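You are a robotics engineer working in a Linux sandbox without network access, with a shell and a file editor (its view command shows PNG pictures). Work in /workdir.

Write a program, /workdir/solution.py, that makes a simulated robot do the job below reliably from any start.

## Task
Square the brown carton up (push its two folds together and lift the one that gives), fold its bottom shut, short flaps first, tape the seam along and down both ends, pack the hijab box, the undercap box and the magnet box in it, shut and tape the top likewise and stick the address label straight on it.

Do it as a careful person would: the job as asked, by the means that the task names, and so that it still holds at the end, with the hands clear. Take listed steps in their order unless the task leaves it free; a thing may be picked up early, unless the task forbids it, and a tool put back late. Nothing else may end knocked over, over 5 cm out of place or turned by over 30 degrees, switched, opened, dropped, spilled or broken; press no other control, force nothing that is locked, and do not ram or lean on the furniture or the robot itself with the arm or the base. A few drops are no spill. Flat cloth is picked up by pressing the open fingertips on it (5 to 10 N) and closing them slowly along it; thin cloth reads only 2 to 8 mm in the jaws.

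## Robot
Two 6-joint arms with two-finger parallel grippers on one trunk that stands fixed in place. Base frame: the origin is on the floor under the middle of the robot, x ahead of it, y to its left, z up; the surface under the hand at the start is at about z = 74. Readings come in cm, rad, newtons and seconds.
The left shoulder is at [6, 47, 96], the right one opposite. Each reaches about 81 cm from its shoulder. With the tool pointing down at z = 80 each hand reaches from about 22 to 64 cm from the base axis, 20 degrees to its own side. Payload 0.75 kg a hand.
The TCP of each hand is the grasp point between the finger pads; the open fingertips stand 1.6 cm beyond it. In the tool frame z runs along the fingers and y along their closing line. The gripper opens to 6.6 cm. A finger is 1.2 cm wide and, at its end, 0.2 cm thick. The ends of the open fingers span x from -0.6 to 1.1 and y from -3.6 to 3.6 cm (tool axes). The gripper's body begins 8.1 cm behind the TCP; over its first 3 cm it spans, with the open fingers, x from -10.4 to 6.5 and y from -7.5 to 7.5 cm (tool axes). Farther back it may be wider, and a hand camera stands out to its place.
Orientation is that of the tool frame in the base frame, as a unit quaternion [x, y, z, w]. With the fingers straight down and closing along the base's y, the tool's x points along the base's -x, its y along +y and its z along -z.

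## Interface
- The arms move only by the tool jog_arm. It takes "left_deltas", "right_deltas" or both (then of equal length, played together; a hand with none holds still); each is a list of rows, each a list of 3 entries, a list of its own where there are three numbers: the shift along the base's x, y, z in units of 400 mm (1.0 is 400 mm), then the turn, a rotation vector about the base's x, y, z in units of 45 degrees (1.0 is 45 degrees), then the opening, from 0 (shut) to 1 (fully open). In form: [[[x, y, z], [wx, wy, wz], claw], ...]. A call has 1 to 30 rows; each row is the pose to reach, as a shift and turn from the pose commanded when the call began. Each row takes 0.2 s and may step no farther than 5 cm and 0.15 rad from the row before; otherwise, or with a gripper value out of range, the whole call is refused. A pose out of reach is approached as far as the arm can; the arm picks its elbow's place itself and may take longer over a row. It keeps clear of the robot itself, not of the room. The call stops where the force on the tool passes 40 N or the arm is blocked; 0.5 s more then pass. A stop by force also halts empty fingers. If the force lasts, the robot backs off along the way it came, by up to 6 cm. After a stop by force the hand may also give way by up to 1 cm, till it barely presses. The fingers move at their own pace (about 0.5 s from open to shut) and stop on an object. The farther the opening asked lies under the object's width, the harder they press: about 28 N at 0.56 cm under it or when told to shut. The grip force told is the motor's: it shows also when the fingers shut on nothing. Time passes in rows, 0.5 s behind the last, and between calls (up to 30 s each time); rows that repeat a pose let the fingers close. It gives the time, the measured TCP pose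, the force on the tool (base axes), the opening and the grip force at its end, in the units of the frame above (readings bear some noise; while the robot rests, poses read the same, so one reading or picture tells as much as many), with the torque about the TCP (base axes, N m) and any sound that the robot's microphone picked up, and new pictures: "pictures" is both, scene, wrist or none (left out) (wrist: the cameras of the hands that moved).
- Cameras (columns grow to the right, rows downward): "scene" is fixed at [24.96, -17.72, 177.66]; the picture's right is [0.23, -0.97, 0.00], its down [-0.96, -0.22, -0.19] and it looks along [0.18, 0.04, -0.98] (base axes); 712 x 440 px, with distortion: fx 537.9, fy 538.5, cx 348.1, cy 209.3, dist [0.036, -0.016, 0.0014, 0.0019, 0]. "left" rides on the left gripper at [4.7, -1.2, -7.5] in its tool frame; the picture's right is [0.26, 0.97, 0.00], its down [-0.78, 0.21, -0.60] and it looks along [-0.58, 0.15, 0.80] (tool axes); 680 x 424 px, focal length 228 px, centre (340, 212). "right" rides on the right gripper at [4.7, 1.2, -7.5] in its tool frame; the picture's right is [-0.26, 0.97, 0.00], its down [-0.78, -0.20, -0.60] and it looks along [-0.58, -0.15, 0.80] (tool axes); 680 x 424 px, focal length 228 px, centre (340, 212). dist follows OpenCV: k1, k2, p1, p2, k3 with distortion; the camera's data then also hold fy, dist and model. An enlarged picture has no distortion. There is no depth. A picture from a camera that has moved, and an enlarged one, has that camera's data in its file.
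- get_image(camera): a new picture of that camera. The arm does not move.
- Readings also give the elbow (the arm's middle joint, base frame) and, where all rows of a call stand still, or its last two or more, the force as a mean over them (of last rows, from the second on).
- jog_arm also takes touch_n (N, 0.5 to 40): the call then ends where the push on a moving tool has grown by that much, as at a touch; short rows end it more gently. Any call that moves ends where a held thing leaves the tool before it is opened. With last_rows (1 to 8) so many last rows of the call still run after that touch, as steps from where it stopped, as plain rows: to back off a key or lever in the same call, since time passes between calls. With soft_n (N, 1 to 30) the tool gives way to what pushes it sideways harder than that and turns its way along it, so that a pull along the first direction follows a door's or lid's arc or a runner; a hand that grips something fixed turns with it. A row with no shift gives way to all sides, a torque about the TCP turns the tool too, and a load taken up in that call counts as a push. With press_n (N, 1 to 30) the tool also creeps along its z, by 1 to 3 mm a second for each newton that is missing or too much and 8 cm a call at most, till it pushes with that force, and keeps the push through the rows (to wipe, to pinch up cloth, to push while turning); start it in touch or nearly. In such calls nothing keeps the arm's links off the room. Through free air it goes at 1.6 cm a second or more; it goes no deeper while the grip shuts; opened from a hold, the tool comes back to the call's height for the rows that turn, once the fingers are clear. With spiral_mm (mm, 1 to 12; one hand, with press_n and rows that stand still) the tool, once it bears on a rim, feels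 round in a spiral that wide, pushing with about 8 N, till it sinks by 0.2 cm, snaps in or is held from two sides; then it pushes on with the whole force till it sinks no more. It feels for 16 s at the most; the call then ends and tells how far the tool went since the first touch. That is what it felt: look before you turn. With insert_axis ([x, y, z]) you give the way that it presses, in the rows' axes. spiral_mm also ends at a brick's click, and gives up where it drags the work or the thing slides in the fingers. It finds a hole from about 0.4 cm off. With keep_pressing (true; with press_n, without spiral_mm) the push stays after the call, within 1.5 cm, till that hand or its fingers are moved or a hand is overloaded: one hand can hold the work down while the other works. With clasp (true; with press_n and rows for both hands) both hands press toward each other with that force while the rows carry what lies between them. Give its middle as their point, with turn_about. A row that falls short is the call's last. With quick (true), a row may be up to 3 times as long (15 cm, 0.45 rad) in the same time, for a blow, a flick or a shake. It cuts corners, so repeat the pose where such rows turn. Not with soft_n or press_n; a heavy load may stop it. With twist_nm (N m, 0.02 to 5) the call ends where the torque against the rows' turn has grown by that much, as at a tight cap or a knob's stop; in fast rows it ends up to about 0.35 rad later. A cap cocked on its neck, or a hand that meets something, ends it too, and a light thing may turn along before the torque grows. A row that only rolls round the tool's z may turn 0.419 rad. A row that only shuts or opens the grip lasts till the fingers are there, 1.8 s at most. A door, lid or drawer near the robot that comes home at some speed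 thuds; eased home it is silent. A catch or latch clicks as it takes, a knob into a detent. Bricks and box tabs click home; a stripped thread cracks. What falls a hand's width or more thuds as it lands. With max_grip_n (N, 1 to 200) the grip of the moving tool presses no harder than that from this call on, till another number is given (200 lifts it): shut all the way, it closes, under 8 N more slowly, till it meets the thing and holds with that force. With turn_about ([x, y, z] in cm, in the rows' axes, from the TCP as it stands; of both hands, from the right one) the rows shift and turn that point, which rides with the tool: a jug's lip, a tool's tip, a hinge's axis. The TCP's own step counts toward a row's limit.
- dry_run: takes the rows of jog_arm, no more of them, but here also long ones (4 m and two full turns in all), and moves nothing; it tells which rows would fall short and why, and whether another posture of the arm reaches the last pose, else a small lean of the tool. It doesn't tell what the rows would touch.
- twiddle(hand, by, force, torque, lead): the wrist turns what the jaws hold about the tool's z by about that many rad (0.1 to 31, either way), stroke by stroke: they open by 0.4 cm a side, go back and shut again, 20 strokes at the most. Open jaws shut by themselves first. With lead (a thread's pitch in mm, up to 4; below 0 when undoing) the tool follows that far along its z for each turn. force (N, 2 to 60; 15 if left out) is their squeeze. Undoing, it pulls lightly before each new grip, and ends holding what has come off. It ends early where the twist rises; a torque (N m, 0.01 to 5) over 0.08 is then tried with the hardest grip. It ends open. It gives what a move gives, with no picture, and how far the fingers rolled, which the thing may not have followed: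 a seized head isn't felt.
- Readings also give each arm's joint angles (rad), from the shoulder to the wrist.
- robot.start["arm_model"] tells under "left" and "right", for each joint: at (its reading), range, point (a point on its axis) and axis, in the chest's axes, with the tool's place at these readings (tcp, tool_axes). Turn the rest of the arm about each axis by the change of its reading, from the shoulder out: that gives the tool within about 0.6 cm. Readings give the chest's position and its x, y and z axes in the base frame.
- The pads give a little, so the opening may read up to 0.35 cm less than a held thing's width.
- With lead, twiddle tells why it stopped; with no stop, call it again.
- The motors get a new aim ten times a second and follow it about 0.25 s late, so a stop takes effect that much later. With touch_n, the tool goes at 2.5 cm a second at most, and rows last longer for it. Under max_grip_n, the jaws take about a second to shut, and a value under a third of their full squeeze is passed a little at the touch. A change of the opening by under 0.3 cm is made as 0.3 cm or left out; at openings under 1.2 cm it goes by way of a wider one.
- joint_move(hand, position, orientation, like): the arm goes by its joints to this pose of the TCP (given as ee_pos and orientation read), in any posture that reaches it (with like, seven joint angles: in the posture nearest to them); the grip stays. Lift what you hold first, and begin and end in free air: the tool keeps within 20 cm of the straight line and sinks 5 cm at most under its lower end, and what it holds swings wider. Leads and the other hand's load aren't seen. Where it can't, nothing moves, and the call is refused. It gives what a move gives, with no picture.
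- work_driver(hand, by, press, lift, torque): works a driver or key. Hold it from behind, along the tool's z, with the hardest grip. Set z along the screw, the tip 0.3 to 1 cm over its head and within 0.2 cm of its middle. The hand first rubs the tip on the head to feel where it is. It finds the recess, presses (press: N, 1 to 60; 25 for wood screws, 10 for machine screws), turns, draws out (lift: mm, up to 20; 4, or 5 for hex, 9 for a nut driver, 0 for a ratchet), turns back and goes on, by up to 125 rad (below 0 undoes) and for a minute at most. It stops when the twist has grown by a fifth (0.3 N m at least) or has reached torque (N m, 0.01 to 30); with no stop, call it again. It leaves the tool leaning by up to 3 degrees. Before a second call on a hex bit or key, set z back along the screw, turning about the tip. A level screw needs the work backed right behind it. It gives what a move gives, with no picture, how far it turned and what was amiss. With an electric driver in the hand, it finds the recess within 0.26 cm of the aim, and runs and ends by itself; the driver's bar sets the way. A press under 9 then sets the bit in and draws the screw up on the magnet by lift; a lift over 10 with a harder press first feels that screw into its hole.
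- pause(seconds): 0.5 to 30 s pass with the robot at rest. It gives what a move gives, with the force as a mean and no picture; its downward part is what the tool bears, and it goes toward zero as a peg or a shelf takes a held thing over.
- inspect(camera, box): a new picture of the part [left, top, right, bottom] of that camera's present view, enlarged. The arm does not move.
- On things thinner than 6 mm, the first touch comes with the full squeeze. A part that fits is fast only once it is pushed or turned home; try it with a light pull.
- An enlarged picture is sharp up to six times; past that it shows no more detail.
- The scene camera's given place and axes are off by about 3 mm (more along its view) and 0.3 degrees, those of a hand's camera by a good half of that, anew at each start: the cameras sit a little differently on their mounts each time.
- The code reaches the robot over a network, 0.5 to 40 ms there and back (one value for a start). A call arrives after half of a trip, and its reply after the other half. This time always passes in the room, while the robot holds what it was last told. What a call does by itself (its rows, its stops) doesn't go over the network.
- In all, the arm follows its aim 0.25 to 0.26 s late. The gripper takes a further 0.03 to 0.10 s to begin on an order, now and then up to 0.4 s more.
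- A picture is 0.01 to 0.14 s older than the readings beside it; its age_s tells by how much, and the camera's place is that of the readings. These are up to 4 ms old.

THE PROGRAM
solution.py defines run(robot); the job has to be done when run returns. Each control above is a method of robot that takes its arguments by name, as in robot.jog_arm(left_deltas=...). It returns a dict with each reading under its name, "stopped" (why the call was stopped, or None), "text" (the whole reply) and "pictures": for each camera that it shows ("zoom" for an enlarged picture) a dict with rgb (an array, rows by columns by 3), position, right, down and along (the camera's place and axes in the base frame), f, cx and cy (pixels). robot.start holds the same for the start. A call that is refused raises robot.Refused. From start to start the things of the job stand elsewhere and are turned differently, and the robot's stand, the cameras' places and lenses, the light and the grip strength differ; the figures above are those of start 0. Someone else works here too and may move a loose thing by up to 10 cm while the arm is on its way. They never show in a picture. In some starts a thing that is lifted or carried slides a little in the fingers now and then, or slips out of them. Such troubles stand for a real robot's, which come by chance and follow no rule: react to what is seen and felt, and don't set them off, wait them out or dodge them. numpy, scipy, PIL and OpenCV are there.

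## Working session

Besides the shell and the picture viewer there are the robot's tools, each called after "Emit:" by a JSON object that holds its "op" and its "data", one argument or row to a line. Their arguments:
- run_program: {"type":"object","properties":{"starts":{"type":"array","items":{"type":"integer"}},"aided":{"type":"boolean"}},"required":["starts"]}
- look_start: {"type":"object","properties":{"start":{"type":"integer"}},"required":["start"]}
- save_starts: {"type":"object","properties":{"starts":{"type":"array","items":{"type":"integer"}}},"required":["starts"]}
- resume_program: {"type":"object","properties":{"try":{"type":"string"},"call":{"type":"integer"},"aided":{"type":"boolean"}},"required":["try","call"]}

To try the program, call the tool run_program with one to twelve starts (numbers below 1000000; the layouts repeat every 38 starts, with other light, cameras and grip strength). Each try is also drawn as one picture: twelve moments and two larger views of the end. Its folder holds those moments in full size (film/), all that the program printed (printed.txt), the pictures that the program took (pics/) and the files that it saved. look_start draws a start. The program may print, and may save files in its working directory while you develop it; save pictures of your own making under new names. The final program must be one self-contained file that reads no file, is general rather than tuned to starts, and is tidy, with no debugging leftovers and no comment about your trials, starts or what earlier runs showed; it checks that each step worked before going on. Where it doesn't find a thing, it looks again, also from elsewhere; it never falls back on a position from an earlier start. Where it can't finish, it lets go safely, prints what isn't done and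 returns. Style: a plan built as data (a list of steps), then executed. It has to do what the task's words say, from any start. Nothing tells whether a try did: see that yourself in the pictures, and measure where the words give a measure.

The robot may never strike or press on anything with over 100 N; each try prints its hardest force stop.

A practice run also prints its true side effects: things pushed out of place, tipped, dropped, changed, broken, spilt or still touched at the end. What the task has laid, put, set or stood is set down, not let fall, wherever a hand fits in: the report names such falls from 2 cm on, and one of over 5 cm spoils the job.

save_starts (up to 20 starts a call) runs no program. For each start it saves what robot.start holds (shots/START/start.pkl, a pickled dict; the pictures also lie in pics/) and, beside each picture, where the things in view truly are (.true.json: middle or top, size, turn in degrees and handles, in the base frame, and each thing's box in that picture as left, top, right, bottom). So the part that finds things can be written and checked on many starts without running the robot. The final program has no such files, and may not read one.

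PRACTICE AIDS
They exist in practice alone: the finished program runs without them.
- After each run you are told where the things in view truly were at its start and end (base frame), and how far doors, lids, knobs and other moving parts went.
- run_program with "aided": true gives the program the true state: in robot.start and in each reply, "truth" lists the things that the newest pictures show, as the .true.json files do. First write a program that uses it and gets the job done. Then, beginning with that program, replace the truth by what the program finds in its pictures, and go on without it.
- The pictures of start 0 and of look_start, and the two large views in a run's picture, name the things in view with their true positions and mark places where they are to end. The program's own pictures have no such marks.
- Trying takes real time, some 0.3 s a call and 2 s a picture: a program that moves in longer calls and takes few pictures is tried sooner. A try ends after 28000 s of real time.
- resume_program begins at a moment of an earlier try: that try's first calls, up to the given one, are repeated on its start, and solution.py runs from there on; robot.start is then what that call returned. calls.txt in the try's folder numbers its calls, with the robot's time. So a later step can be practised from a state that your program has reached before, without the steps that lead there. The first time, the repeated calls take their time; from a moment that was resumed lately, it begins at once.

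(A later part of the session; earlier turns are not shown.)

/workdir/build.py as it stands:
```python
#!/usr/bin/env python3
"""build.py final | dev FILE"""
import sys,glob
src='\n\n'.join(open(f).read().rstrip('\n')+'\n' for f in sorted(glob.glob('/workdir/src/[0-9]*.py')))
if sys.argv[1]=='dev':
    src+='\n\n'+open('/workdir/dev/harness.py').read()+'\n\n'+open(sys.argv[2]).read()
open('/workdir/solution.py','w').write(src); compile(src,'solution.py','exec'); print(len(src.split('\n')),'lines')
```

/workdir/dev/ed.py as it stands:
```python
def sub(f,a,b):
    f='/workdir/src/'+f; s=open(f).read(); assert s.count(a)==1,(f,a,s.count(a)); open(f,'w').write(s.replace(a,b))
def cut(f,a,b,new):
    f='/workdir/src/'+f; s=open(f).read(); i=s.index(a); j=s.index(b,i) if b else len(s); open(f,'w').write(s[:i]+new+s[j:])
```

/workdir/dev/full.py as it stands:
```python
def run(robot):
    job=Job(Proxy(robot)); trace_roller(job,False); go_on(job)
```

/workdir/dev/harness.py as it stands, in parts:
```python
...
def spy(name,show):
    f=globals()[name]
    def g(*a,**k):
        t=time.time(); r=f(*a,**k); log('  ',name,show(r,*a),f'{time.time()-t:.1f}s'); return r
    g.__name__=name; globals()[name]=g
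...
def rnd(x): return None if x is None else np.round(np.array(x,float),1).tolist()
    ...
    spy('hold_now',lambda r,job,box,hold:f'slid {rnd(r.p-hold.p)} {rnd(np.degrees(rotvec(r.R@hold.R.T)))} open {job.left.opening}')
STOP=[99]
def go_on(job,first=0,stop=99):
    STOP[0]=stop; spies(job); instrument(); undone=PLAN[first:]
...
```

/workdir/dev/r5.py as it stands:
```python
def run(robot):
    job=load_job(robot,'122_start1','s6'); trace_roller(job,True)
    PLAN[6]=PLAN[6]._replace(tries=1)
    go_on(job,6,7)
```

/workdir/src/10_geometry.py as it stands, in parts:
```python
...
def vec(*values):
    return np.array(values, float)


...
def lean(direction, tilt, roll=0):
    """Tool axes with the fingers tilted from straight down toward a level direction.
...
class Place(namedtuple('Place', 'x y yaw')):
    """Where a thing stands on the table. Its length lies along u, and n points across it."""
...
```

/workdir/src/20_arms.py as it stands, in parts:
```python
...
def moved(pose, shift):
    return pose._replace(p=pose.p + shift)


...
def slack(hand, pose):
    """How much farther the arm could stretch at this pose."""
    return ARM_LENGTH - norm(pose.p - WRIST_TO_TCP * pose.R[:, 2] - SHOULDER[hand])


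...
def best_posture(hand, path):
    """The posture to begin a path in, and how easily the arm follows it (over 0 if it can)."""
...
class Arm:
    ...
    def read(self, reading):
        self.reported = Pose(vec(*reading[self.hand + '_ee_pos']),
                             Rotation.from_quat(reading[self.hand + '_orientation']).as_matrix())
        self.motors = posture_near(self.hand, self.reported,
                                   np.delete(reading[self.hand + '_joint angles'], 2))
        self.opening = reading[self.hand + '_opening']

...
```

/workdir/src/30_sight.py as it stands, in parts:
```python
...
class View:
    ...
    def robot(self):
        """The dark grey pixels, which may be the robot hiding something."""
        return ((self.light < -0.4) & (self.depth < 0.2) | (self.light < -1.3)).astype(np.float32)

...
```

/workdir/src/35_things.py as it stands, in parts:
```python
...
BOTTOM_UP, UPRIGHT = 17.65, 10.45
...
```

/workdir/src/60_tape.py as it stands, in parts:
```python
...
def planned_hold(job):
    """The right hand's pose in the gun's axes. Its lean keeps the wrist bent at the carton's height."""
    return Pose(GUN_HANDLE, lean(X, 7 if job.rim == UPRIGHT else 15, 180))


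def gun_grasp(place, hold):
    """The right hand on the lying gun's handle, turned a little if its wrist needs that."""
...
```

```bash
cd /workdir; ./lg 128 200 | tail -50 | cut -c1-190
```

```text
/workdir/runs/128_start1
>> 6 tape the bottom call 193 t=387
   stand ([38 -5.1 -52.3] (50 90 50 90 0)) TRUE [37.9 -5.5 -53] {fbf: 53 rbf: 92 rw: 91 bbf: 53 lw: 91 lbf: 92} (86.6 90)
   gun hold True [0.4 0 0.2] -5.1 2.16
   confirm [1.1 0.2 0] -3 0.52 0.52
XX call 213 Trouble(the right arm cannot reach that) travel:528 < reach:544 < run_tape:2044 < tape_seam:2122
   gun hold True [0.3 0 0.2] -2.5 2.16
END [tape the bottom] 444.3
```

```bash
cd /workdir/dev; python - <<'E'
from ed import *
f='60_tape.py'
sub(f,"lean(X, 7 if job.rim == UPRIGHT else 15, 180)","lean(X, 7 if job.rim == UPRIGHT else -1, 180)")
E
cat > t62.py <<'E'
from load import *
class J: rim=BOTTOM_UP
for x,y,yaw in ((43,-40,0),(61,-61,20),(61,-40,-20),(43,-61,20),(60,-50,0),(50,-58,20)):
    for rim in (BOTTOM_UP,UPRIGHT):
        J.rim=rim; g=gun_grasp(Place(x,y,yaw),planned_hold(J)); print(x,y,yaw,rim,round(best_posture('right',[moved(g,14*Z),g,moved(g,22*Z-6*X)])[1],2),round(slack('right',moved(g,14*Z)),1))
E
python t62.py; cd ..;  python build.py dev dev/r5.py
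```

```text
43 -40 0 17.65 0.04 23.3
43 -40 0 10.45 0.01 25.9
61 -61 20 17.65 -0.01 3.4
61 -61 20 10.45 0.2 5.5
61 -40 -20 17.65 0.3 6.7
61 -40 -20 10.45 0.35 9.1
43 -61 20 17.65 0.53 19.4
43 -61 20 10.45 0.4 21.2
60 -50 0 17.65 0.04 7.4
60 -50 0 10.45 -0.0 10.1
50 -58 20 17.65 0.49 14.3
50 -58 20 10.45 0.49 16.4
2844 lines
```

Emit:
{"op": "resume_program", "data": {
  "try": "122_start1",
  "call": 193,
  "aided": true
}}

```text
start 1: the program ran to its end; ended at 543 s after 129 calls; force stops 0; side effects: none; picture: runs/129_start1/film.png
truly, at the start (base frame, cm): brown carton middle [47.6, -5.5, 74.2], turned -75.0 degrees; hijab box middle [52.5, 12.8, 75.9], turned -165.0 degrees; brown carton inside top [43.3, -6.6, 81.8], turned -75.0 degrees; undercap box middle [57.2, 25.8, 75.7], turned -105.0 degrees; magnet box middle [37.5, 27.2, 75.3], turned -15.0 degrees; address label middle [69.2, 20.1, 81.5], turned -93.0 degrees; rung bracket middle [43.3, 40.5, 76.1], turned -90.0 degrees; rung bracket middle [49.1, 40.5, 76.1], turned -86.0 degrees; rung bracket middle [37.5, 40.5, 76.1], turned -94.0 degrees; rung bracket middle [54.9, 40.5, 76.1], turned -94.0 degrees; rung middle [51.5, 45.7, 75.9], turned 0.0 degrees; rung bracket middle [60.7, 40.5, 76.1], turned -90.0 degrees; brown carton left bottom flap middle [38.5, -4.3, 74.8], turned to 0.0 degrees (shut 90.0, open 0.0); brown carton front bottom flap middle [39.1, -7.8, 74.2], turned to 0.0 degrees (shut 90.0, open 0.0); rung middle [51.5, 50.5, 75.9], turned 0.0 degrees; brown carton back bottom flap middle [43.0, -22.3, 75.1], turned to 0.0 degrees (shut 90.0, open 0.0)
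truly, at the end (base frame, cm): brown carton middle [31.9, -10.1, 86.6], turned -52.0 degrees; hijab box middle [49.5, 34.4, 75.9], turned -162.0 degrees; brown carton inside top [38.0, -5.4, 91.1], turned -52.0 degrees; undercap box middle [56.8, 28.7, 75.7], turned -163.0 degrees; magnet box middle [37.5, 27.2, 75.3], turned -15.0 degrees; address label middle [69.2, 20.1, 81.5], turned -93.0 degrees; brown carton right bottom flap middle [42.4, -11.2, 91.2], turned to 91.7 degrees (shut 90.0, open 0.0); brown carton right wall middle [44.8, -14.2, 86.6], turned to 90.5 degrees (shut 90.0, open 0.0); brown carton left bottom flap middle [33.5, 0.6, 91.2], turned to 92.3 degrees (shut 90.0, open 0.0); brown carton left wall middle [31.1, 3.6, 86.6], turned to 90.5 degrees (shut 90.0, open 0.0); brown carton front bottom flap middle [34.9, -7.7, 91.7], turned to 90.3 degrees (shut 90.0, open 0.0); brown carton back bottom flap middle [40.9, -2.9, 91.7], turned to 90.4 degrees (shut 90.0, open 0.0); brown carton right top flap middle [44.8, -14.2, 78.2], turned to 0.0 degrees (shut 90.0, open 0.0); brown carton left top flap middle [31.1, 3.6, 78.2], turned to -0.0 degrees (shut 90.0, open 0.0); brown carton back wall middle [44.0, -0.6, 86.6], turned to 89.5 degrees (shut 90.0, open 0.0); brown carton front top flap middle [31.9, -10.1, 77.8], turned to -0.2 degrees (shut 90.0, open 0.0)
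truly, parts that move: brown carton left bottom flap turns from 90 (shut) to 0 (open) degrees: 0 at the start, 0 to 93.2 on the way, 92.3 at the end; brown carton front bottom flap turns from 90 (shut) to 0 (open) degrees: 0 at the start, 0 to 90.4 on the way, 90.3 at the end; brown carton back bottom flap turns from 90 (shut) to 0 (open) degrees: 0 at the start, 0 to 90.5 on the way, 90.4 at the end; brown carton right bottom flap turns from 90 (shut) to 0 (open) degrees: 91.6 at the start, 91.6 to 92.4 on the way, 91.7 at the end; brown carton right wall turns from 90 (shut) to 0 (open) degrees: 90.6 at the start, 90.5 to 90.6 on the way, 90.5 at the end; brown carton left wall turns from 90 (shut) to 0 (open) degrees: 90.6 at the start, 90.5 to 90.6 on the way, 90.5 at the end; brown carton right top flap turns from 90 (shut) to 0 (open) degrees: 0 at the start, 0 to 0 on the way, 0 at the end; brown carton front top flap turns from 90 (shut) to 0 (open) degrees: -0.8 at the start, -0.8 to 0.5 on the way, -0.2 at the end
```

```bash
cd /workdir; ./lg 129 200 | tail -50 | cut -c1-190
```

```text
/workdir/runs/129_start1
>> 6 tape the bottom call 193 t=387
   stand ([38 -5.1 -52.3] (50 90 50 90 0)) TRUE [37.9 -5.5 -53] {fbf: 53 rbf: 92 rw: 91 bbf: 53 lw: 91 lbf: 92} (86.6 90)
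   gun hold True [-0.3 0 0] -10.7 2.16
   gun hold True [0 0 0.3] -1.9 2.16
   confirm [1.1 0.2 0] -2 0.53 0.53
   gun hold False [0 0 0.3] -1.9 2.16
   go 242 [15.5 0 1] -32 0 at [15.6 0 1.1] lead [0 0 0] pt [-0 0 0.8] F [0.3 1.6 0.6] pry 0 TRUE ([15 -0.1 1] -31 0) 
   sight score 0.89 [-0.9 -0.6 0] 0.9
   sight [0.5 0.7 -0.6]
   go 245 [14.7 0 -5] -32 0 at [14.8 -0 -5.1] lead [-0.1 -0 -0.1] pt [0.5 0.7 0.3] F [0.3 0 1] pry 0 TRUE ([15 0.4 -5] -31 0) 
   go 247 [12.5 0 -5] -32 3.5 at [12.2 -0.1 -5.3] lead [0 -0 -0] pt [0.5 0.7 0.3] F [2.8 -0.2 0.6] pry 2 TRUE ([12.5 0.5 -5.3] -31 -1) 
   go 249 [12.5 0 -5] -32 4.7 at [12.4 -0 -5.2] lead [0 0.1 0.2] pt [0.3 0.4 0.3] F [4.5 -0.3 0.8] pry 2 TRUE ([12.6 0.3 -5.6] -30 -1) 
   go 251 [12.5 0 -3.2] -32 4.5 at [12.4 -0 -3.5] lead [0 0.1 0.3] pt [0.2 0.4 0.3] F [4 0.9 -0.6] pry 2 TRUE ([12.4 0.4 -3.7] -29 -1) heard: rip
   go 253 [12.5 0 -1.4] -32 4.9 at [12.3 0.2 -1.3] lead [0 0.1 0.5] pt [0.2 0.3 0.3] F [3.8 3.6 -1.8] pry 2 TRUE ([12.4 0.7 -1.8] -29 -1) heard: rip
   go 255 [12.8 0 2.6] -28 0 at [12.5 0.1 2.6] lead [0 0 0] pt [0.1 0.1 0.3] F [-0.5 1.9 0.4] pry 0 TRUE ([12.1 0.6 2.2] -27 0) 
   go 257 [8.3 0 2.6] 0 0 at [8.5 -0 2.4] lead [0 0 0] pt [0.1 0.1 0.3] F [-0.2 1.3 0.1] pry 0 TRUE ([8.6 0.6 2.2] 3 0) 
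   go 259 [8.3 0 1.2] 3 7.5 at [8.9 -0.2 1.3] lead [-0.1 0 0] pt [0.1 0.1 0.3] F [0.4 -0.2 7.1] pry 2 TRUE ([9.2 0.3 1.2] 7 -1) heard: rip
   go 261 [5.5 0 1.2] 3 9.2 at [6.8 0.2 1.2] lead [-0.5 0.1 0] pt [0.2 0.1 0.3] F [1.5 0.2 8.7] pry 0 TRUE ([7.1 0.6 1.2] 9 -1) heard: rip
   go 263 [5.5 0 1.2] 3 9.1 at [6 0.1 1.2] lead [-1.3 0 0] pt [0.2 0.1 0.3] F [1.6 0 8.2] pry 0 TRUE ([6.3 0.6 1.2] 9 -1) 
   go 265 [2.8 0 1.2] 3 9.4 at [2.9 -0.1 1.2] lead [-1.6 -0 0] pt [0.2 0.1 0.3] F [1.4 0.6 7.4] pry 0 TRUE ([3.2 0.6 1.2] 8 -1) heard: rip
   go 271 [0 0 1.2] 3 10.4 at [0 0.1 1.2] lead [-1.7 -0 0] pt [0.2 0.1 0.3] F [1.4 0.4 8.8] pry 0 TRUE ([0.4 0.5 1.1] 8 -2) heard: rip
   go 273 [-3 0 1.2] 3 10.1 at [-3.2 0 1.3] lead [-1.7 -0.1 0] pt [0.2 0.1 0.3] F [1.9 -1.2 7.3] pry 0 TRUE ([-2.7 0.4 1.1] 8 -2) heard: rip
   go 275 [-6.1 0 1.2] 3 11.5 at [-5.9 -0 1.2] lead [-1.6 -0.1 0] pt [0.3 0.1 0.3] F [1.6 0.7 7.5] pry 0 TRUE ([-5.5 0.4 1.1] 7 -2) 
   go 277 [-9.1 0 1.2] 3 12.4 at [-9 -0 1.2] lead [-1.7 -0.1 0] pt [0.2 0.1 0.3] F [1.9 -0.2 8.4] pry 0 TRUE ([-8.5 0.1 1.1] 7 -2) heard: rip
   go 279 [-10.1 0 2.8] 10 0 at [-9.7 0.1 2.6] lead [0 0 0] pt [0.3 0.1 0.3] F [-0.2 0.6 2] pry 0 TRUE ([-9.2 0.5 2.5] 14 -1) 
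   go 281 [-13.3 0 2] 50 0 at [-13.1 0.4 3] lead [0 0 0] pt [0.3 0.1 0.3] F [-1.1 1 1.9] pry 0 TRUE ([-12.7 0.6 3.1] 54 0) 
   go 283 [-13.4 0 -2.1] 56 0 at [-13.2 0.5 -1.1] lead [0 0 0] pt [0.3 0.1 0.3] F [-0.9 1.6 1.2] pry 0 TRUE ([-12.9 0.9 -0.9] 60 0) 
   go 285 [-13.4 0 -2.1] 56 0 at [-13.2 0.1 -2] lead [-0.2 -0.4 -0.8] pt [0.3 0.1 0.3] F [-0.8 1.5 1.4] pry 0 TRUE ([-12.8 0.2 -1.7] 61 -1) 
   go 287 [-12.5 0 -2.1] 56 3.8 at [-12.5 -0.2 -2.3] lead [0 -0.5 -0.9] pt [0.3 0.1 0.3] F [-4.8 -0 1.8] pry 4 TRUE ([-12.6 0.1 -2.8] 58 0) heard: rip
   go 289 [-12.5 0 -3.3] 54 3.7 at [-12.2 -0 -3.5] lead [0 -0.4 -0.8] pt [0.2 0.1 0.3] F [-4.6 0.7 1.5] pry 4 TRUE ([-12.5 0.2 -4.2] 55 0) 
   go 291 [-12.5 0 -4.2] 46 3.4 at [-12.1 0 -4.4] lead [0 -0.4 -0.6] pt [-0 0.3 0.3] F [-4.2 -0 2.3] pry 6 TRUE ([-12.6 0.3 -5.2] 46 0) 
   !! call 292  heard: snap
   go 293 [-12.5 0 -4.8] 39 3.6 at [-12.3 -0.1 -4.7] lead [0 -0.4 -0.5] pt [-0.3 0.6 0.3] F [-4.3 -1.2 3.5] pry 6 TRUE ([-12.9 0.4 -5.7] 38 1) heard: snap
   go 295 [-15 0 -4.8] 39 0 at [-14.7 0 -4.7] lead [0 -0.3 -0.6] pt [-0.3 0.6 0.3] F [-0.9 0.8 2.2] pry 6 TRUE ([-15 0.6 -5.6] 38 1) 
   gun hold True [-0.2 0 0.1] -10 2.16
   stand ([38 -5.2 -51.9] (90 90 90 90 0)) TRUE [37.8 -5.5 -52] {rbf: 92 fbf: 90 rw: 90 bbf: 90 lw: 90} (86.6 90)
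   tape [#####################. ######################]
   tape [########## ##########]
   tape [########## ##########]
>> 7 see that the tape gun is back call 322 t=543
```

```bash
cd /workdir; python - <<'E'
s=open('dev/harness.py').read()
s=s.replace("STOP=[99]\n","""    def gun_true(r,job,*a):
        t=next((t for t in job.robot.newest if t['name']=='red tape gun'),None)
        if not t or not t.get('handles'): return f'{r} no truth'
        p=job.right.pose; pl=planned_hold(job); c,h=(pl.R@((vec(*q)-p.p)@p.R)+pl.p for q in (t['centre'],t['handles'][0])); d=c-h
        return f'{r} TRUE droop {round(math.degrees(math.atan2(d[2],d[0])))} centre {rnd(c)} handle {rnd(h)}'
    spy('gun_sits_well',gun_true)
STOP=[99]
""")
open('dev/harness.py','w').write(s)
E
python build.py dev dev/full.py; cat lg
```

```text
2848 lines
#!/bin/bash
# lg [run-prefix] [width] : log of the newest (or named) run
d=$(ls -d /workdir/runs/${1:-}* | tail -1); echo $d; cat $d/log.txt | grep -v "^== saved" | grep -Ev '^ +!! call [0-9]+ +heard: (rip)$' | sed -E "s/; the commanded pose is now the measured one//g; s/ \(the readings are from after the stop\)//g; s/the force on the tool passed its limit at 40 N/F40/g; s/'//g; s/\.0\b//g; s/, / /g; s/fit_standing_carton/stand/; s/fit_lying_carton/lying/; s/fit_flat_carton/flat/; s/ \w+: 0\b//g; s/ [0-9.]+s$//; s/ 0?[0-9]+:[0-9]+:[0-9]+$//" | cut -c1-${2:-170}
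```

Emit:
{"op": "run_program", "data": {
  "starts": [3,5,6,7],
  "aided": true
}}

```text
start 3: the program crashed; ended at 376 s after 188 calls; force stops 0; side effects: none; picture: runs/130_start3/film.png
truly, at the start (base frame, cm): brown carton middle [44.0, -15.5, 74.2], turned -90.0 degrees; hijab box middle [32.8, 5.4, 75.9], turned -3.0 degrees; brown carton inside top [39.5, -15.5, 81.8], turned -90.0 degrees; undercap box middle [52.5, 1.5, 75.7], turned -29.0 degrees; magnet box middle [30.3, 22.7, 75.3], turned 153.0 degrees; address label middle [56.0, 14.0, 81.5], turned -90.0 degrees; brown carton left bottom flap middle [35.5, -12.0, 74.8], turned to 0.0 degrees (shut 90.0, open 0.0); brown carton front bottom flap middle [35.1, -15.5, 74.2], turned to 0.0 degrees (shut 90.0, open 0.0); brown carton left wall middle [44.0, -12.0, 74.8], turned to 2.0 degrees (shut 90.0, open 0.0); brown carton back bottom flap middle [35.1, -30.5, 75.1], turned to 0.0 degrees (shut 90.0, open 0.0); rung bracket middle [32.5, 30.5, 76.1], turned -94.0 degrees; rung bracket middle [38.3, 30.5, 76.1], turned -90.0 degrees; brown carton back wall middle [44.0, -30.5, 75.1], turned to 178.0 degrees (shut 90.0, open 0.0); rung bracket middle [44.1, 30.5, 76.1], turned -86.0 degrees; label feeder middle [58.6, 14.0, 77.7], turned -90.0 degrees; brown carton left top flap middle [52.5, -12.0, 74.8], turned to 0.0 degrees (shut 90.0, open 0.0)
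truly, at the end (base frame, cm): brown carton middle [30.5, -9.7, 86.6], turned -54.0 degrees; hijab box middle [45.2, 24.2, 75.9], turned 11.0 degrees; brown carton inside top [36.7, -5.1, 91.1], turned -54.0 degrees; undercap box middle [30.2, 24.4, 75.7], turned -109.0 degrees; magnet box middle [57.6, 25.0, 75.3], turned 86.0 degrees; address label middle [56.0, 14.0, 81.5], turned -90.0 degrees; brown carton front bottom flap middle [30.4, -9.7, 95.5], turned to -1.3 degrees (shut 90.0, open 0.0); rung bracket middle [32.5, 30.5, 76.1], turned -94.0 degrees; brown carton right bottom flap middle [41.4, -11.2, 91.2], turned to 92.2 degrees (shut 90.0, open 0.0); rung bracket middle [38.3, 30.5, 76.1], turned -90.0 degrees; brown carton right wall middle [43.5, -14.3, 86.6], turned to 87.6 degrees (shut 90.0, open 0.0); rung bracket middle [44.1, 30.5, 76.1], turned -86.0 degrees; rung middle [46.5, 35.7, 75.9], turned 0.0 degrees; rung middle [46.5, 40.5, 75.9], turned 0.0 degrees; rung middle [46.5, 45.3, 75.9], turned 0.0 degrees; rung rest middle [46.5, 40.5, 75.0], turned -90.0 degrees
truly, parts that move: brown carton left bottom flap turns from 90 (shut) to 0 (open) degrees: 0 at the start, 0 to 152.2 on the way, 90.5 at the end; brown carton front bottom flap turns from 90 (shut) to 0 (open) degrees: 0 at the start, -1.5 to 1.3 on the way, -1.3 at the end; brown carton left wall turns from 90 (shut) to 0 (open) degrees: 2 at the start, 2 to 135 on the way, 87.6 at the end; brown carton back bottom flap turns from 90 (shut) to 0 (open) degrees: 0 at the start, -1.5 to 0 on the way, -1.4 at the end; brown carton back wall turns from 90 (shut) to 0 (open) degrees: 178 at the start, 45 to 178 on the way, 92.4 at the end; brown carton left top flap turns from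 90 (shut) to 0 (open) degrees: 0 at the start, 0 to 0 on the way, -0 at the end; brown carton back top flap turns from 90 (shut) to 0 (open) degrees: 0 at the start, 0 to 1.6 on the way, 1.3 at the end; brown carton front top flap turns from 90 (shut) to 0 (open) degrees: 0 at the start, 0 to 0.8 on the way, 0.8 at the end
Traceback (most recent call last):
  File "solution.py", line 2847, in run
    job=Job(Proxy(robot)); trace_roller(job,False); go_on(job)
                                                    ~~~~~^^^^^
  File "solution.py", line 2834, in go_on
    while undone and carry_out(job,undone[0]): undone.pop(0)
                     ~~~~~~~~~^^^^^^^^^^^^^^^
  File "solution.py", line 2821, in carry_out
    return co(job,step)
  File "solution.py", line 2651, in carry_out
    trouble = attempt(job, step.action)
  File "solution.py", line 2817, in attempt
    return att(job,logged)
  File "solution.py", line 2643, in attempt
    action(job)
    ~~~~~~^^^^^
  File "solution.py", line 2814, in logged
    try: action(job)
         ~~~~~~^^^^^
  File "solution.py", line 1791, in fold_long_flaps
    folded = bend_long_flaps(job, vec(job.flaps.far, job.flaps.near), vec(90, 90), vec(20, 20))
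  File "solution.py", line 1762, in bend_long_flaps
    entry = [lifted(beside(first, 3.5, 3), 6), beside(first, 3.5, 3), beside(first, 3.5)]
                    ~~~~~~^^^^^^^^^^^^^^^
  File "solution.py", line 1760, in beside
    return pushing(on_long_flaps(job, angles, sense, gap, wide), {})
                   ~~~~~~~~~~~~~^^^^^^^^^^^^^^^^^^^^^^^^^^^^^^^
  File "solution.py", line 1744, in on_long_flaps
    return each_side(job, pose)
  File "solution.py", line 1338, in each_side
    return {job.left: pose(1), job.right: pose(-1)}
                      ~~~~^^^
  File "solution.py", line 1737, in pose
    inward, (sin, cos) = -side * place.n, sin_cos(angles[side < 0])
                                          ~~~~~~~^^^^^^^^^^^^^^^^^^
  File "solution.py", line 44, in sin_cos
    return math.sin(math.radians(degrees)), math.cos(math.radians(degrees))
                    ~~~~~~~~~~~~^^^^^^^^^
TypeError: only length-1 arrays can be converted to Python scalars

start 5: the program ran to its end; ended at 438 s after 235 calls; force stops 0; side effects: none; picture: runs/130_start5/film.png
truly, at the start (base frame, cm): hijab box middle [34.0, 11.6, 75.9], turned -94.0 degrees; brown carton inside top [51.8, -10.2, 81.8], turned -141.0 degrees; undercap box middle [34.0, 25.9, 75.7], turned -97.0 degrees; magnet box middle [54.8, 19.0, 75.3], turned 121.0 degrees; address label middle [66.2, 14.8, 81.5], turned -83.0 degrees; brown carton back wall middle [43.1, -23.1, 75.1], turned to 178.0 degrees (shut 90.0, open 0.0); brown carton back bottom flap middle [37.4, -16.2, 75.1], turned to 0.0 degrees (shut 90.0, open 0.0); brown carton right bottom flap middle [35.0, -18.7, 74.4], turned to -0.0 degrees (shut 90.0, open 0.0); brown carton back top flap middle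 [48.7, -30.0, 75.1], turned to 0.0 degrees (shut 90.0, open 0.0); brown carton front bottom flap middle [49.0, -6.7, 74.2], turned to 0.0 degrees (shut 90.0, open 0.0); rung bracket middle [37.5, 35.5, 76.1], turned -94.0 degrees; brown carton left wall middle [57.4, -11.4, 74.8], turned to 2.0 degrees (shut 90.0, open 0.0); brown carton left bottom flap middle [52.0, -4.8, 74.8], turned to 0.0 degrees (shut 90.0, open 0.0); rung bracket middle [43.3, 35.5, 76.1], turned -90.0 degrees; brown carton front top flap middle [60.3, -20.5, 74.2], turned to 0.0 degrees (shut 90.0, open 0.0); brown carton left top flap middle [62.8, -18.0, 74.8], turned to 0.0 degrees (shut 90.0, open 0.0)
truly, at the end (base frame, cm): hijab box middle [57.2, 29.2, 75.9], turned 162.0 degrees; brown carton inside top [51.8, -10.2, 81.8], turned -141.0 degrees; undercap box middle [34.0, 25.9, 75.7], turned -97.0 degrees; magnet box middle [54.8, 19.0, 75.3], turned 121.0 degrees; address label middle [66.2, 14.8, 81.5], turned -83.0 degrees; rung bracket middle [37.5, 35.5, 76.1], turned -94.0 degrees; rung bracket middle [43.3, 35.5, 76.1], turned -90.0 degrees; rung bracket middle [49.1, 35.5, 76.1], turned -86.0 degrees; rung middle [51.5, 40.7, 75.9], turned 0.0 degrees; rung middle [51.5, 45.5, 75.9], turned 0.0 degrees; brown carton right top flap middle [45.7, -31.9, 74.4], turned to -0.0 degrees (shut 90.0, open 0.0); rung bracket middle [54.9, 35.5, 76.1], turned -94.0 degrees; rung rest middle [51.5, 45.5, 75.0], turned -90.0 degrees; rung middle [51.5, 50.3, 75.9], turned 0.0 degrees; brown carton back top flap middle [48.7, -30.0, 75.1], turned to 0.0 degrees (shut 90.0, open 0.0); brown carton right wall middle [40.3, -25.3, 74.4], turned to 2.0 degrees (shut 90.0, open 0.0)
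truly, parts that move: brown carton back wall turns from 90 (shut) to 0 (open) degrees: 178 at the start, 178 to 178 on the way, 178 at the end; brown carton back bottom flap turns from 90 (shut) to 0 (open) degrees: 0 at the start, 0 to 0 on the way, 0 at the end; brown carton right bottom flap turns from 90 (shut) to 0 (open) degrees: -0 at the start, -0 to -0 on the way, -0 at the end; brown carton back top flap turns from 90 (shut) to 0 (open) degrees: 0 at the start, 0 to 0 on the way, 0 at the end; brown carton front bottom flap turns from 90 (shut) to 0 (open) degrees: 0 at the start, 0 to 0 on the way, 0 at the end; brown carton left wall turns from 90 (shut) to 0 (open) degrees: 2 at the start, 2 to 2 on the way, 2 at the end; brown carton left bottom flap turns from 90 (shut) to 0 (open) degrees: 0 at the start, 0 to 0 on the way, 0 at the end; brown carton front top flap turns from 90 (shut) to 0 (open) degrees: 0 at the start, 0 to 0 on the way, 0 at the end
Trying to square the carton up: the flat carton does not slide into place.
Trying to square the carton up: the flat carton does not slide into place.
Trying to square the carton up: the flat carton does not slide into place.
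Trying to square the carton up: the flat carton does not slide into place.
UNDONE square the carton up

start 6: the program ran to its end; ended at 595 s after 311 calls; force stops 0; side effects: none; picture: runs/130_start6/film.png
truly, at the start (base frame, cm): brown carton middle [44.1, -18.1, 74.2], turned -94.0 degrees; hijab box middle [41.7, 1.1, 75.9], turned 2.0 degrees; brown carton inside top [39.6, -17.8, 81.8], turned -94.0 degrees; undercap box middle [35.1, 8.3, 75.7], turned 3.0 degrees; magnet box middle [36.0, 23.7, 75.3], turned -159.0 degrees; address label middle [51.5, 20.5, 81.5], turned -80.0 degrees; brown carton back wall middle [42.9, -33.1, 75.1], turned to 178.0 degrees (shut 90.0, open 0.0); brown carton back top flap middle [51.8, -33.8, 75.1], turned to 0.0 degrees (shut 90.0, open 0.0); brown carton right wall middle [42.7, -36.6, 74.4], turned to 2.0 degrees (shut 90.0, open 0.0); brown carton back bottom flap middle [34.1, -32.4, 75.1], turned to 0.0 degrees (shut 90.0, open 0.0); brown carton right top flap middle [51.1, -37.2, 74.4], turned to -0.0 degrees (shut 90.0, open 0.0); brown carton front top flap middle [52.9, -18.8, 74.2], turned to 0.0 degrees (shut 90.0, open 0.0); brown carton left wall middle [44.3, -14.6, 74.8], turned to 2.0 degrees (shut 90.0, open 0.0); brown carton left top flap middle [52.8, -15.3, 74.8], turned to 0.0 degrees (shut 90.0, open 0.0); brown carton right bottom flap middle [34.2, -36.0, 74.4], turned to -0.0 degrees (shut 90.0, open 0.0); brown carton front bottom flap middle [35.2, -17.5, 74.2], turned to 0.0 degrees (shut 90.0, open 0.0)
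truly, at the end (base frame, cm): brown carton middle [39.9, -17.0, 74.2], turned -97.0 degrees; hijab box middle [52.4, 8.1, 75.9], turned -44.0 degrees; brown carton inside top [35.5, -16.4, 81.8], turned -97.0 degrees; undercap box middle [41.7, 18.0, 75.7], turned -147.0 degrees; magnet box middle [36.0, 23.7, 75.3], turned -159.0 degrees; address label middle [53.9, 21.1, 81.6], turned -67.0 degrees; rung bracket middle [32.5, 30.5, 76.1], turned -94.0 degrees; rung bracket middle [38.3, 30.5, 76.1], turned -90.0 degrees; rung bracket middle [44.1, 30.5, 76.1], turned -86.0 degrees; rung middle [46.5, 35.7, 75.9], turned 0.0 degrees; rung middle [46.5, 40.5, 75.9], turned 0.0 degrees; rung middle [46.5, 45.3, 75.9], turned 0.0 degrees; rung rest middle [46.5, 40.5, 75.0], turned -90.0 degrees; rung bracket middle [49.9, 30.5, 76.1], turned -94.0 degrees; brown carton back bottom flap middle [29.2, -30.7, 75.1], turned to 0.0 degrees (shut 90.0, open 0.0); brown carton front bottom flap middle [31.1, -15.8, 74.2], turned to 0.1 degrees (shut 90.0, open 0.0)
truly, parts that move: brown carton back wall turns from 90 (shut) to 0 (open) degrees: 178 at the start, 178 to 178 on the way, 178 at the end; brown carton back top flap turns from 90 (shut) to 0 (open) degrees: 0 at the start, 0 to 0 on the way, 0 at the end; brown carton right wall turns from 90 (shut) to 0 (open) degrees: 2 at the start, 2 to 2 on the way, 2 at the end; brown carton back bottom flap turns from 90 (shut) to 0 (open) degrees: 0 at the start, 0 to 0 on the way, 0 at the end; brown carton right top flap turns from 90 (shut) to 0 (open) degrees: -0 at the start, -0 to -0 on the way, -0 at the end; brown carton front top flap turns from 90 (shut) to 0 (open) degrees: 0 at the start, 0 to 0.1 on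 the way, 0.1 at the end; brown carton left wall turns from 90 (shut) to 0 (open) degrees: 2 at the start, 2 to 2 on the way, 2 at the end; brown carton left top flap turns from 90 (shut) to 0 (open) degrees: 0 at the start, 0 to 0 on the way, 0 at the end
Trying to move the boxes out of the way: the undercap box is no longer where it was.
Trying to square the carton up: the flat carton does not slide into place.
Trying to square the carton up: the flat carton does not slide into place.
Trying to square the carton up: the flat carton does not slide into place.
Trying to square the carton up: the flat carton does not slide into place.
UNDONE square the carton up

start 7: the program crashed; ended at 346 s after 173 calls; force stops 0; side effects: none; picture: runs/130_start7/film.png
truly, at the start (base frame, cm): brown carton middle [36.4, -12.8, 74.2], turned -75.0 degrees; hijab box middle [46.8, 6.5, 75.9], turned 2.0 degrees; brown carton inside top [32.1, -13.9, 81.8], turned -75.0 degrees; undercap box middle [31.0, 15.3, 75.7], turned -136.0 degrees; magnet box middle [43.4, 21.4, 75.3], turned -15.0 degrees; address label middle [58.7, 20.7, 81.5], turned -55.0 degrees; brown carton back wall middle [40.2, -27.3, 75.1], turned to 178.0 degrees (shut 90.0, open 0.0); brown carton left wall middle [35.5, -9.4, 74.8], turned to 2.0 degrees (shut 90.0, open 0.0); brown carton front bottom flap middle [27.8, -15.0, 74.2], turned to 0.0 degrees (shut 90.0, open 0.0); brown carton front top flap middle [45.0, -10.5, 74.2], turned to 0.0 degrees (shut 90.0, open 0.0); brown carton back bottom flap middle [31.6, -29.5, 75.1], turned to 0.0 degrees (shut 90.0, open 0.0); brown carton left bottom flap middle [27.3, -11.5, 74.8], turned to 0.0 degrees (shut 90.0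, open 0.0); brown carton back top flap middle [48.8, -25.0, 75.1], turned to 0.0 degrees (shut 90.0, open 0.0); brown carton left top flap middle [43.7, -7.2, 74.8], turned to 0.0 degrees (shut 90.0, open 0.0); rung bracket middle [32.5, 35.5, 76.1], turned -94.0 degrees; rung bracket middle [38.3, 35.5, 76.1], turned -90.0 degrees
truly, at the end (base frame, cm): brown carton middle [31.0, -10.2, 86.6], turned -54.0 degrees; hijab box middle [40.2, 28.2, 75.9], turned -165.0 degrees; brown carton inside top [37.2, -5.7, 91.1], turned -54.0 degrees; undercap box middle [52.4, 9.3, 75.7], turned -75.0 degrees; magnet box middle [43.4, 21.4, 75.3], turned -15.0 degrees; address label middle [58.7, 20.7, 81.5], turned -55.0 degrees; brown carton front bottom flap middle [30.9, -10.3, 95.5], turned to -1.3 degrees (shut 90.0, open 0.0); brown carton right bottom flap middle [41.7, -11.7, 91.6], turned to 86.0 degrees (shut 90.0, open 0.0); rung bracket middle [38.3, 35.5, 76.1], turned -90.0 degrees; brown carton right wall middle [43.9, -14.9, 86.6], turned to 88.9 degrees (shut 90.0, open 0.0); rung bracket middle [44.1, 35.5, 76.1], turned -86.0 degrees; rung middle [46.5, 40.7, 75.9], turned 0.0 degrees; rung middle [46.5, 45.5, 75.9], turned 0.0 degrees; rung bracket middle [49.9, 35.5, 76.1], turned -94.0 degrees; rung rest middle [46.5, 45.5, 75.0], turned -90.0 degrees; rung middle [46.5, 50.3, 75.9], turned 0.0 degrees
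truly, parts that move: brown carton back wall turns from 90 (shut) to 0 (open) degrees: 178 at the start, 45 to 178 on the way, 91.1 at the end; brown carton left wall turns from 90 (shut) to 0 (open) degrees: 2 at the start, 2 to 135 on the way, 88.9 at the end; brown carton front bottom flap turns from 90 (shut) to 0 (open) degrees: 0 at the start, -1.5 to 1.3 on the way, -1.3 at the end; brown carton front top flap turns from 90 (shut) to 0 (open) degrees: 0 at the start, 0 to 0.3 on the way, 0.3 at the end; brown carton back bottom flap turns from 90 (shut) to 0 (open) degrees: 0 at the start, -1.5 to 0 on the way, -1.3 at the end; brown carton left bottom flap turns from 90 (shut) to 0 (open) degrees: 0 at the start, 0 to 151.4 on the way, 91.5 at the end; brown carton back top flap turns from 90 (shut) to 0 (open) degrees: 0 at the start, -0.1 to 0.3 on the way, 0.2 at the end; brown carton left top flap turns from 90 (shut) to 0 (open) degrees: 0 at the start, 0 to 0 on the way, -0 at the end
Traceback (most recent call last):
  File "solution.py", line 2847, in run
    job=Job(Proxy(robot)); trace_roller(job,False); go_on(job)
                                                    ~~~~~^^^^^
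  File "solution.py", line 2834, in go_on
    while undone and carry_out(job,undone[0]): undone.pop(0)
                     ~~~~~~~~~^^^^^^^^^^^^^^^
  File "solution.py", line 2821, in carry_out
    return co(job,step)
  File "solution.py", line 2651, in carry_out
    trouble = attempt(job, step.action)
  File "solution.py", line 2817, in attempt
    return att(job,logged)
  File "solution.py", line 2643, in attempt
    action(job)
    ~~~~~~^^^^^
  File "solution.py", line 2814, in logged
    try: action(job)
         ~~~~~~^^^^^
  File "solution.py", line 1791, in fold_long_flaps
    folded = bend_long_flaps(job, vec(job.flaps.far, job.flaps.near), vec(90, 90), vec(20, 20))
  File "solution.py", line 1762, in bend_long_flaps
    entry = [lifted(beside(first, 3.5, 3), 6), beside(first, 3.5, 3), beside(first, 3.5)]
                    ~~~~~~^^^^^^^^^^^^^^^
  File "solution.py", line 1760, in beside
    return pushing(on_long_flaps(job, angles, sense, gap, wide), {})
                   ~~~~~~~~~~~~~^^^^^^^^^^^^^^^^^^^^^^^^^^^^^^^
  File "solution.py", line 1744, in on_long_flaps
    return each_side(job, pose)
  File "solution.py", line 1338, in each_side
    return {job.left: pose(1), job.right: pose(-1)}
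                      ~~~~^^^
  File "solution.py", line 1737, in pose
    inward, (sin, cos) = -side * place.n, sin_cos(angles[side < 0])
                                          ~~~~~~~^^^^^^^^^^^^^^^^^^
  File "solution.py", line 44, in sin_cos
    return math.sin(math.radians(degrees)), math.cos(math.radians(degrees))
                    ~~~~~~~~~~~~^^^^^^^^^
TypeError: only length-1 arrays can be converted to Python scalars
```

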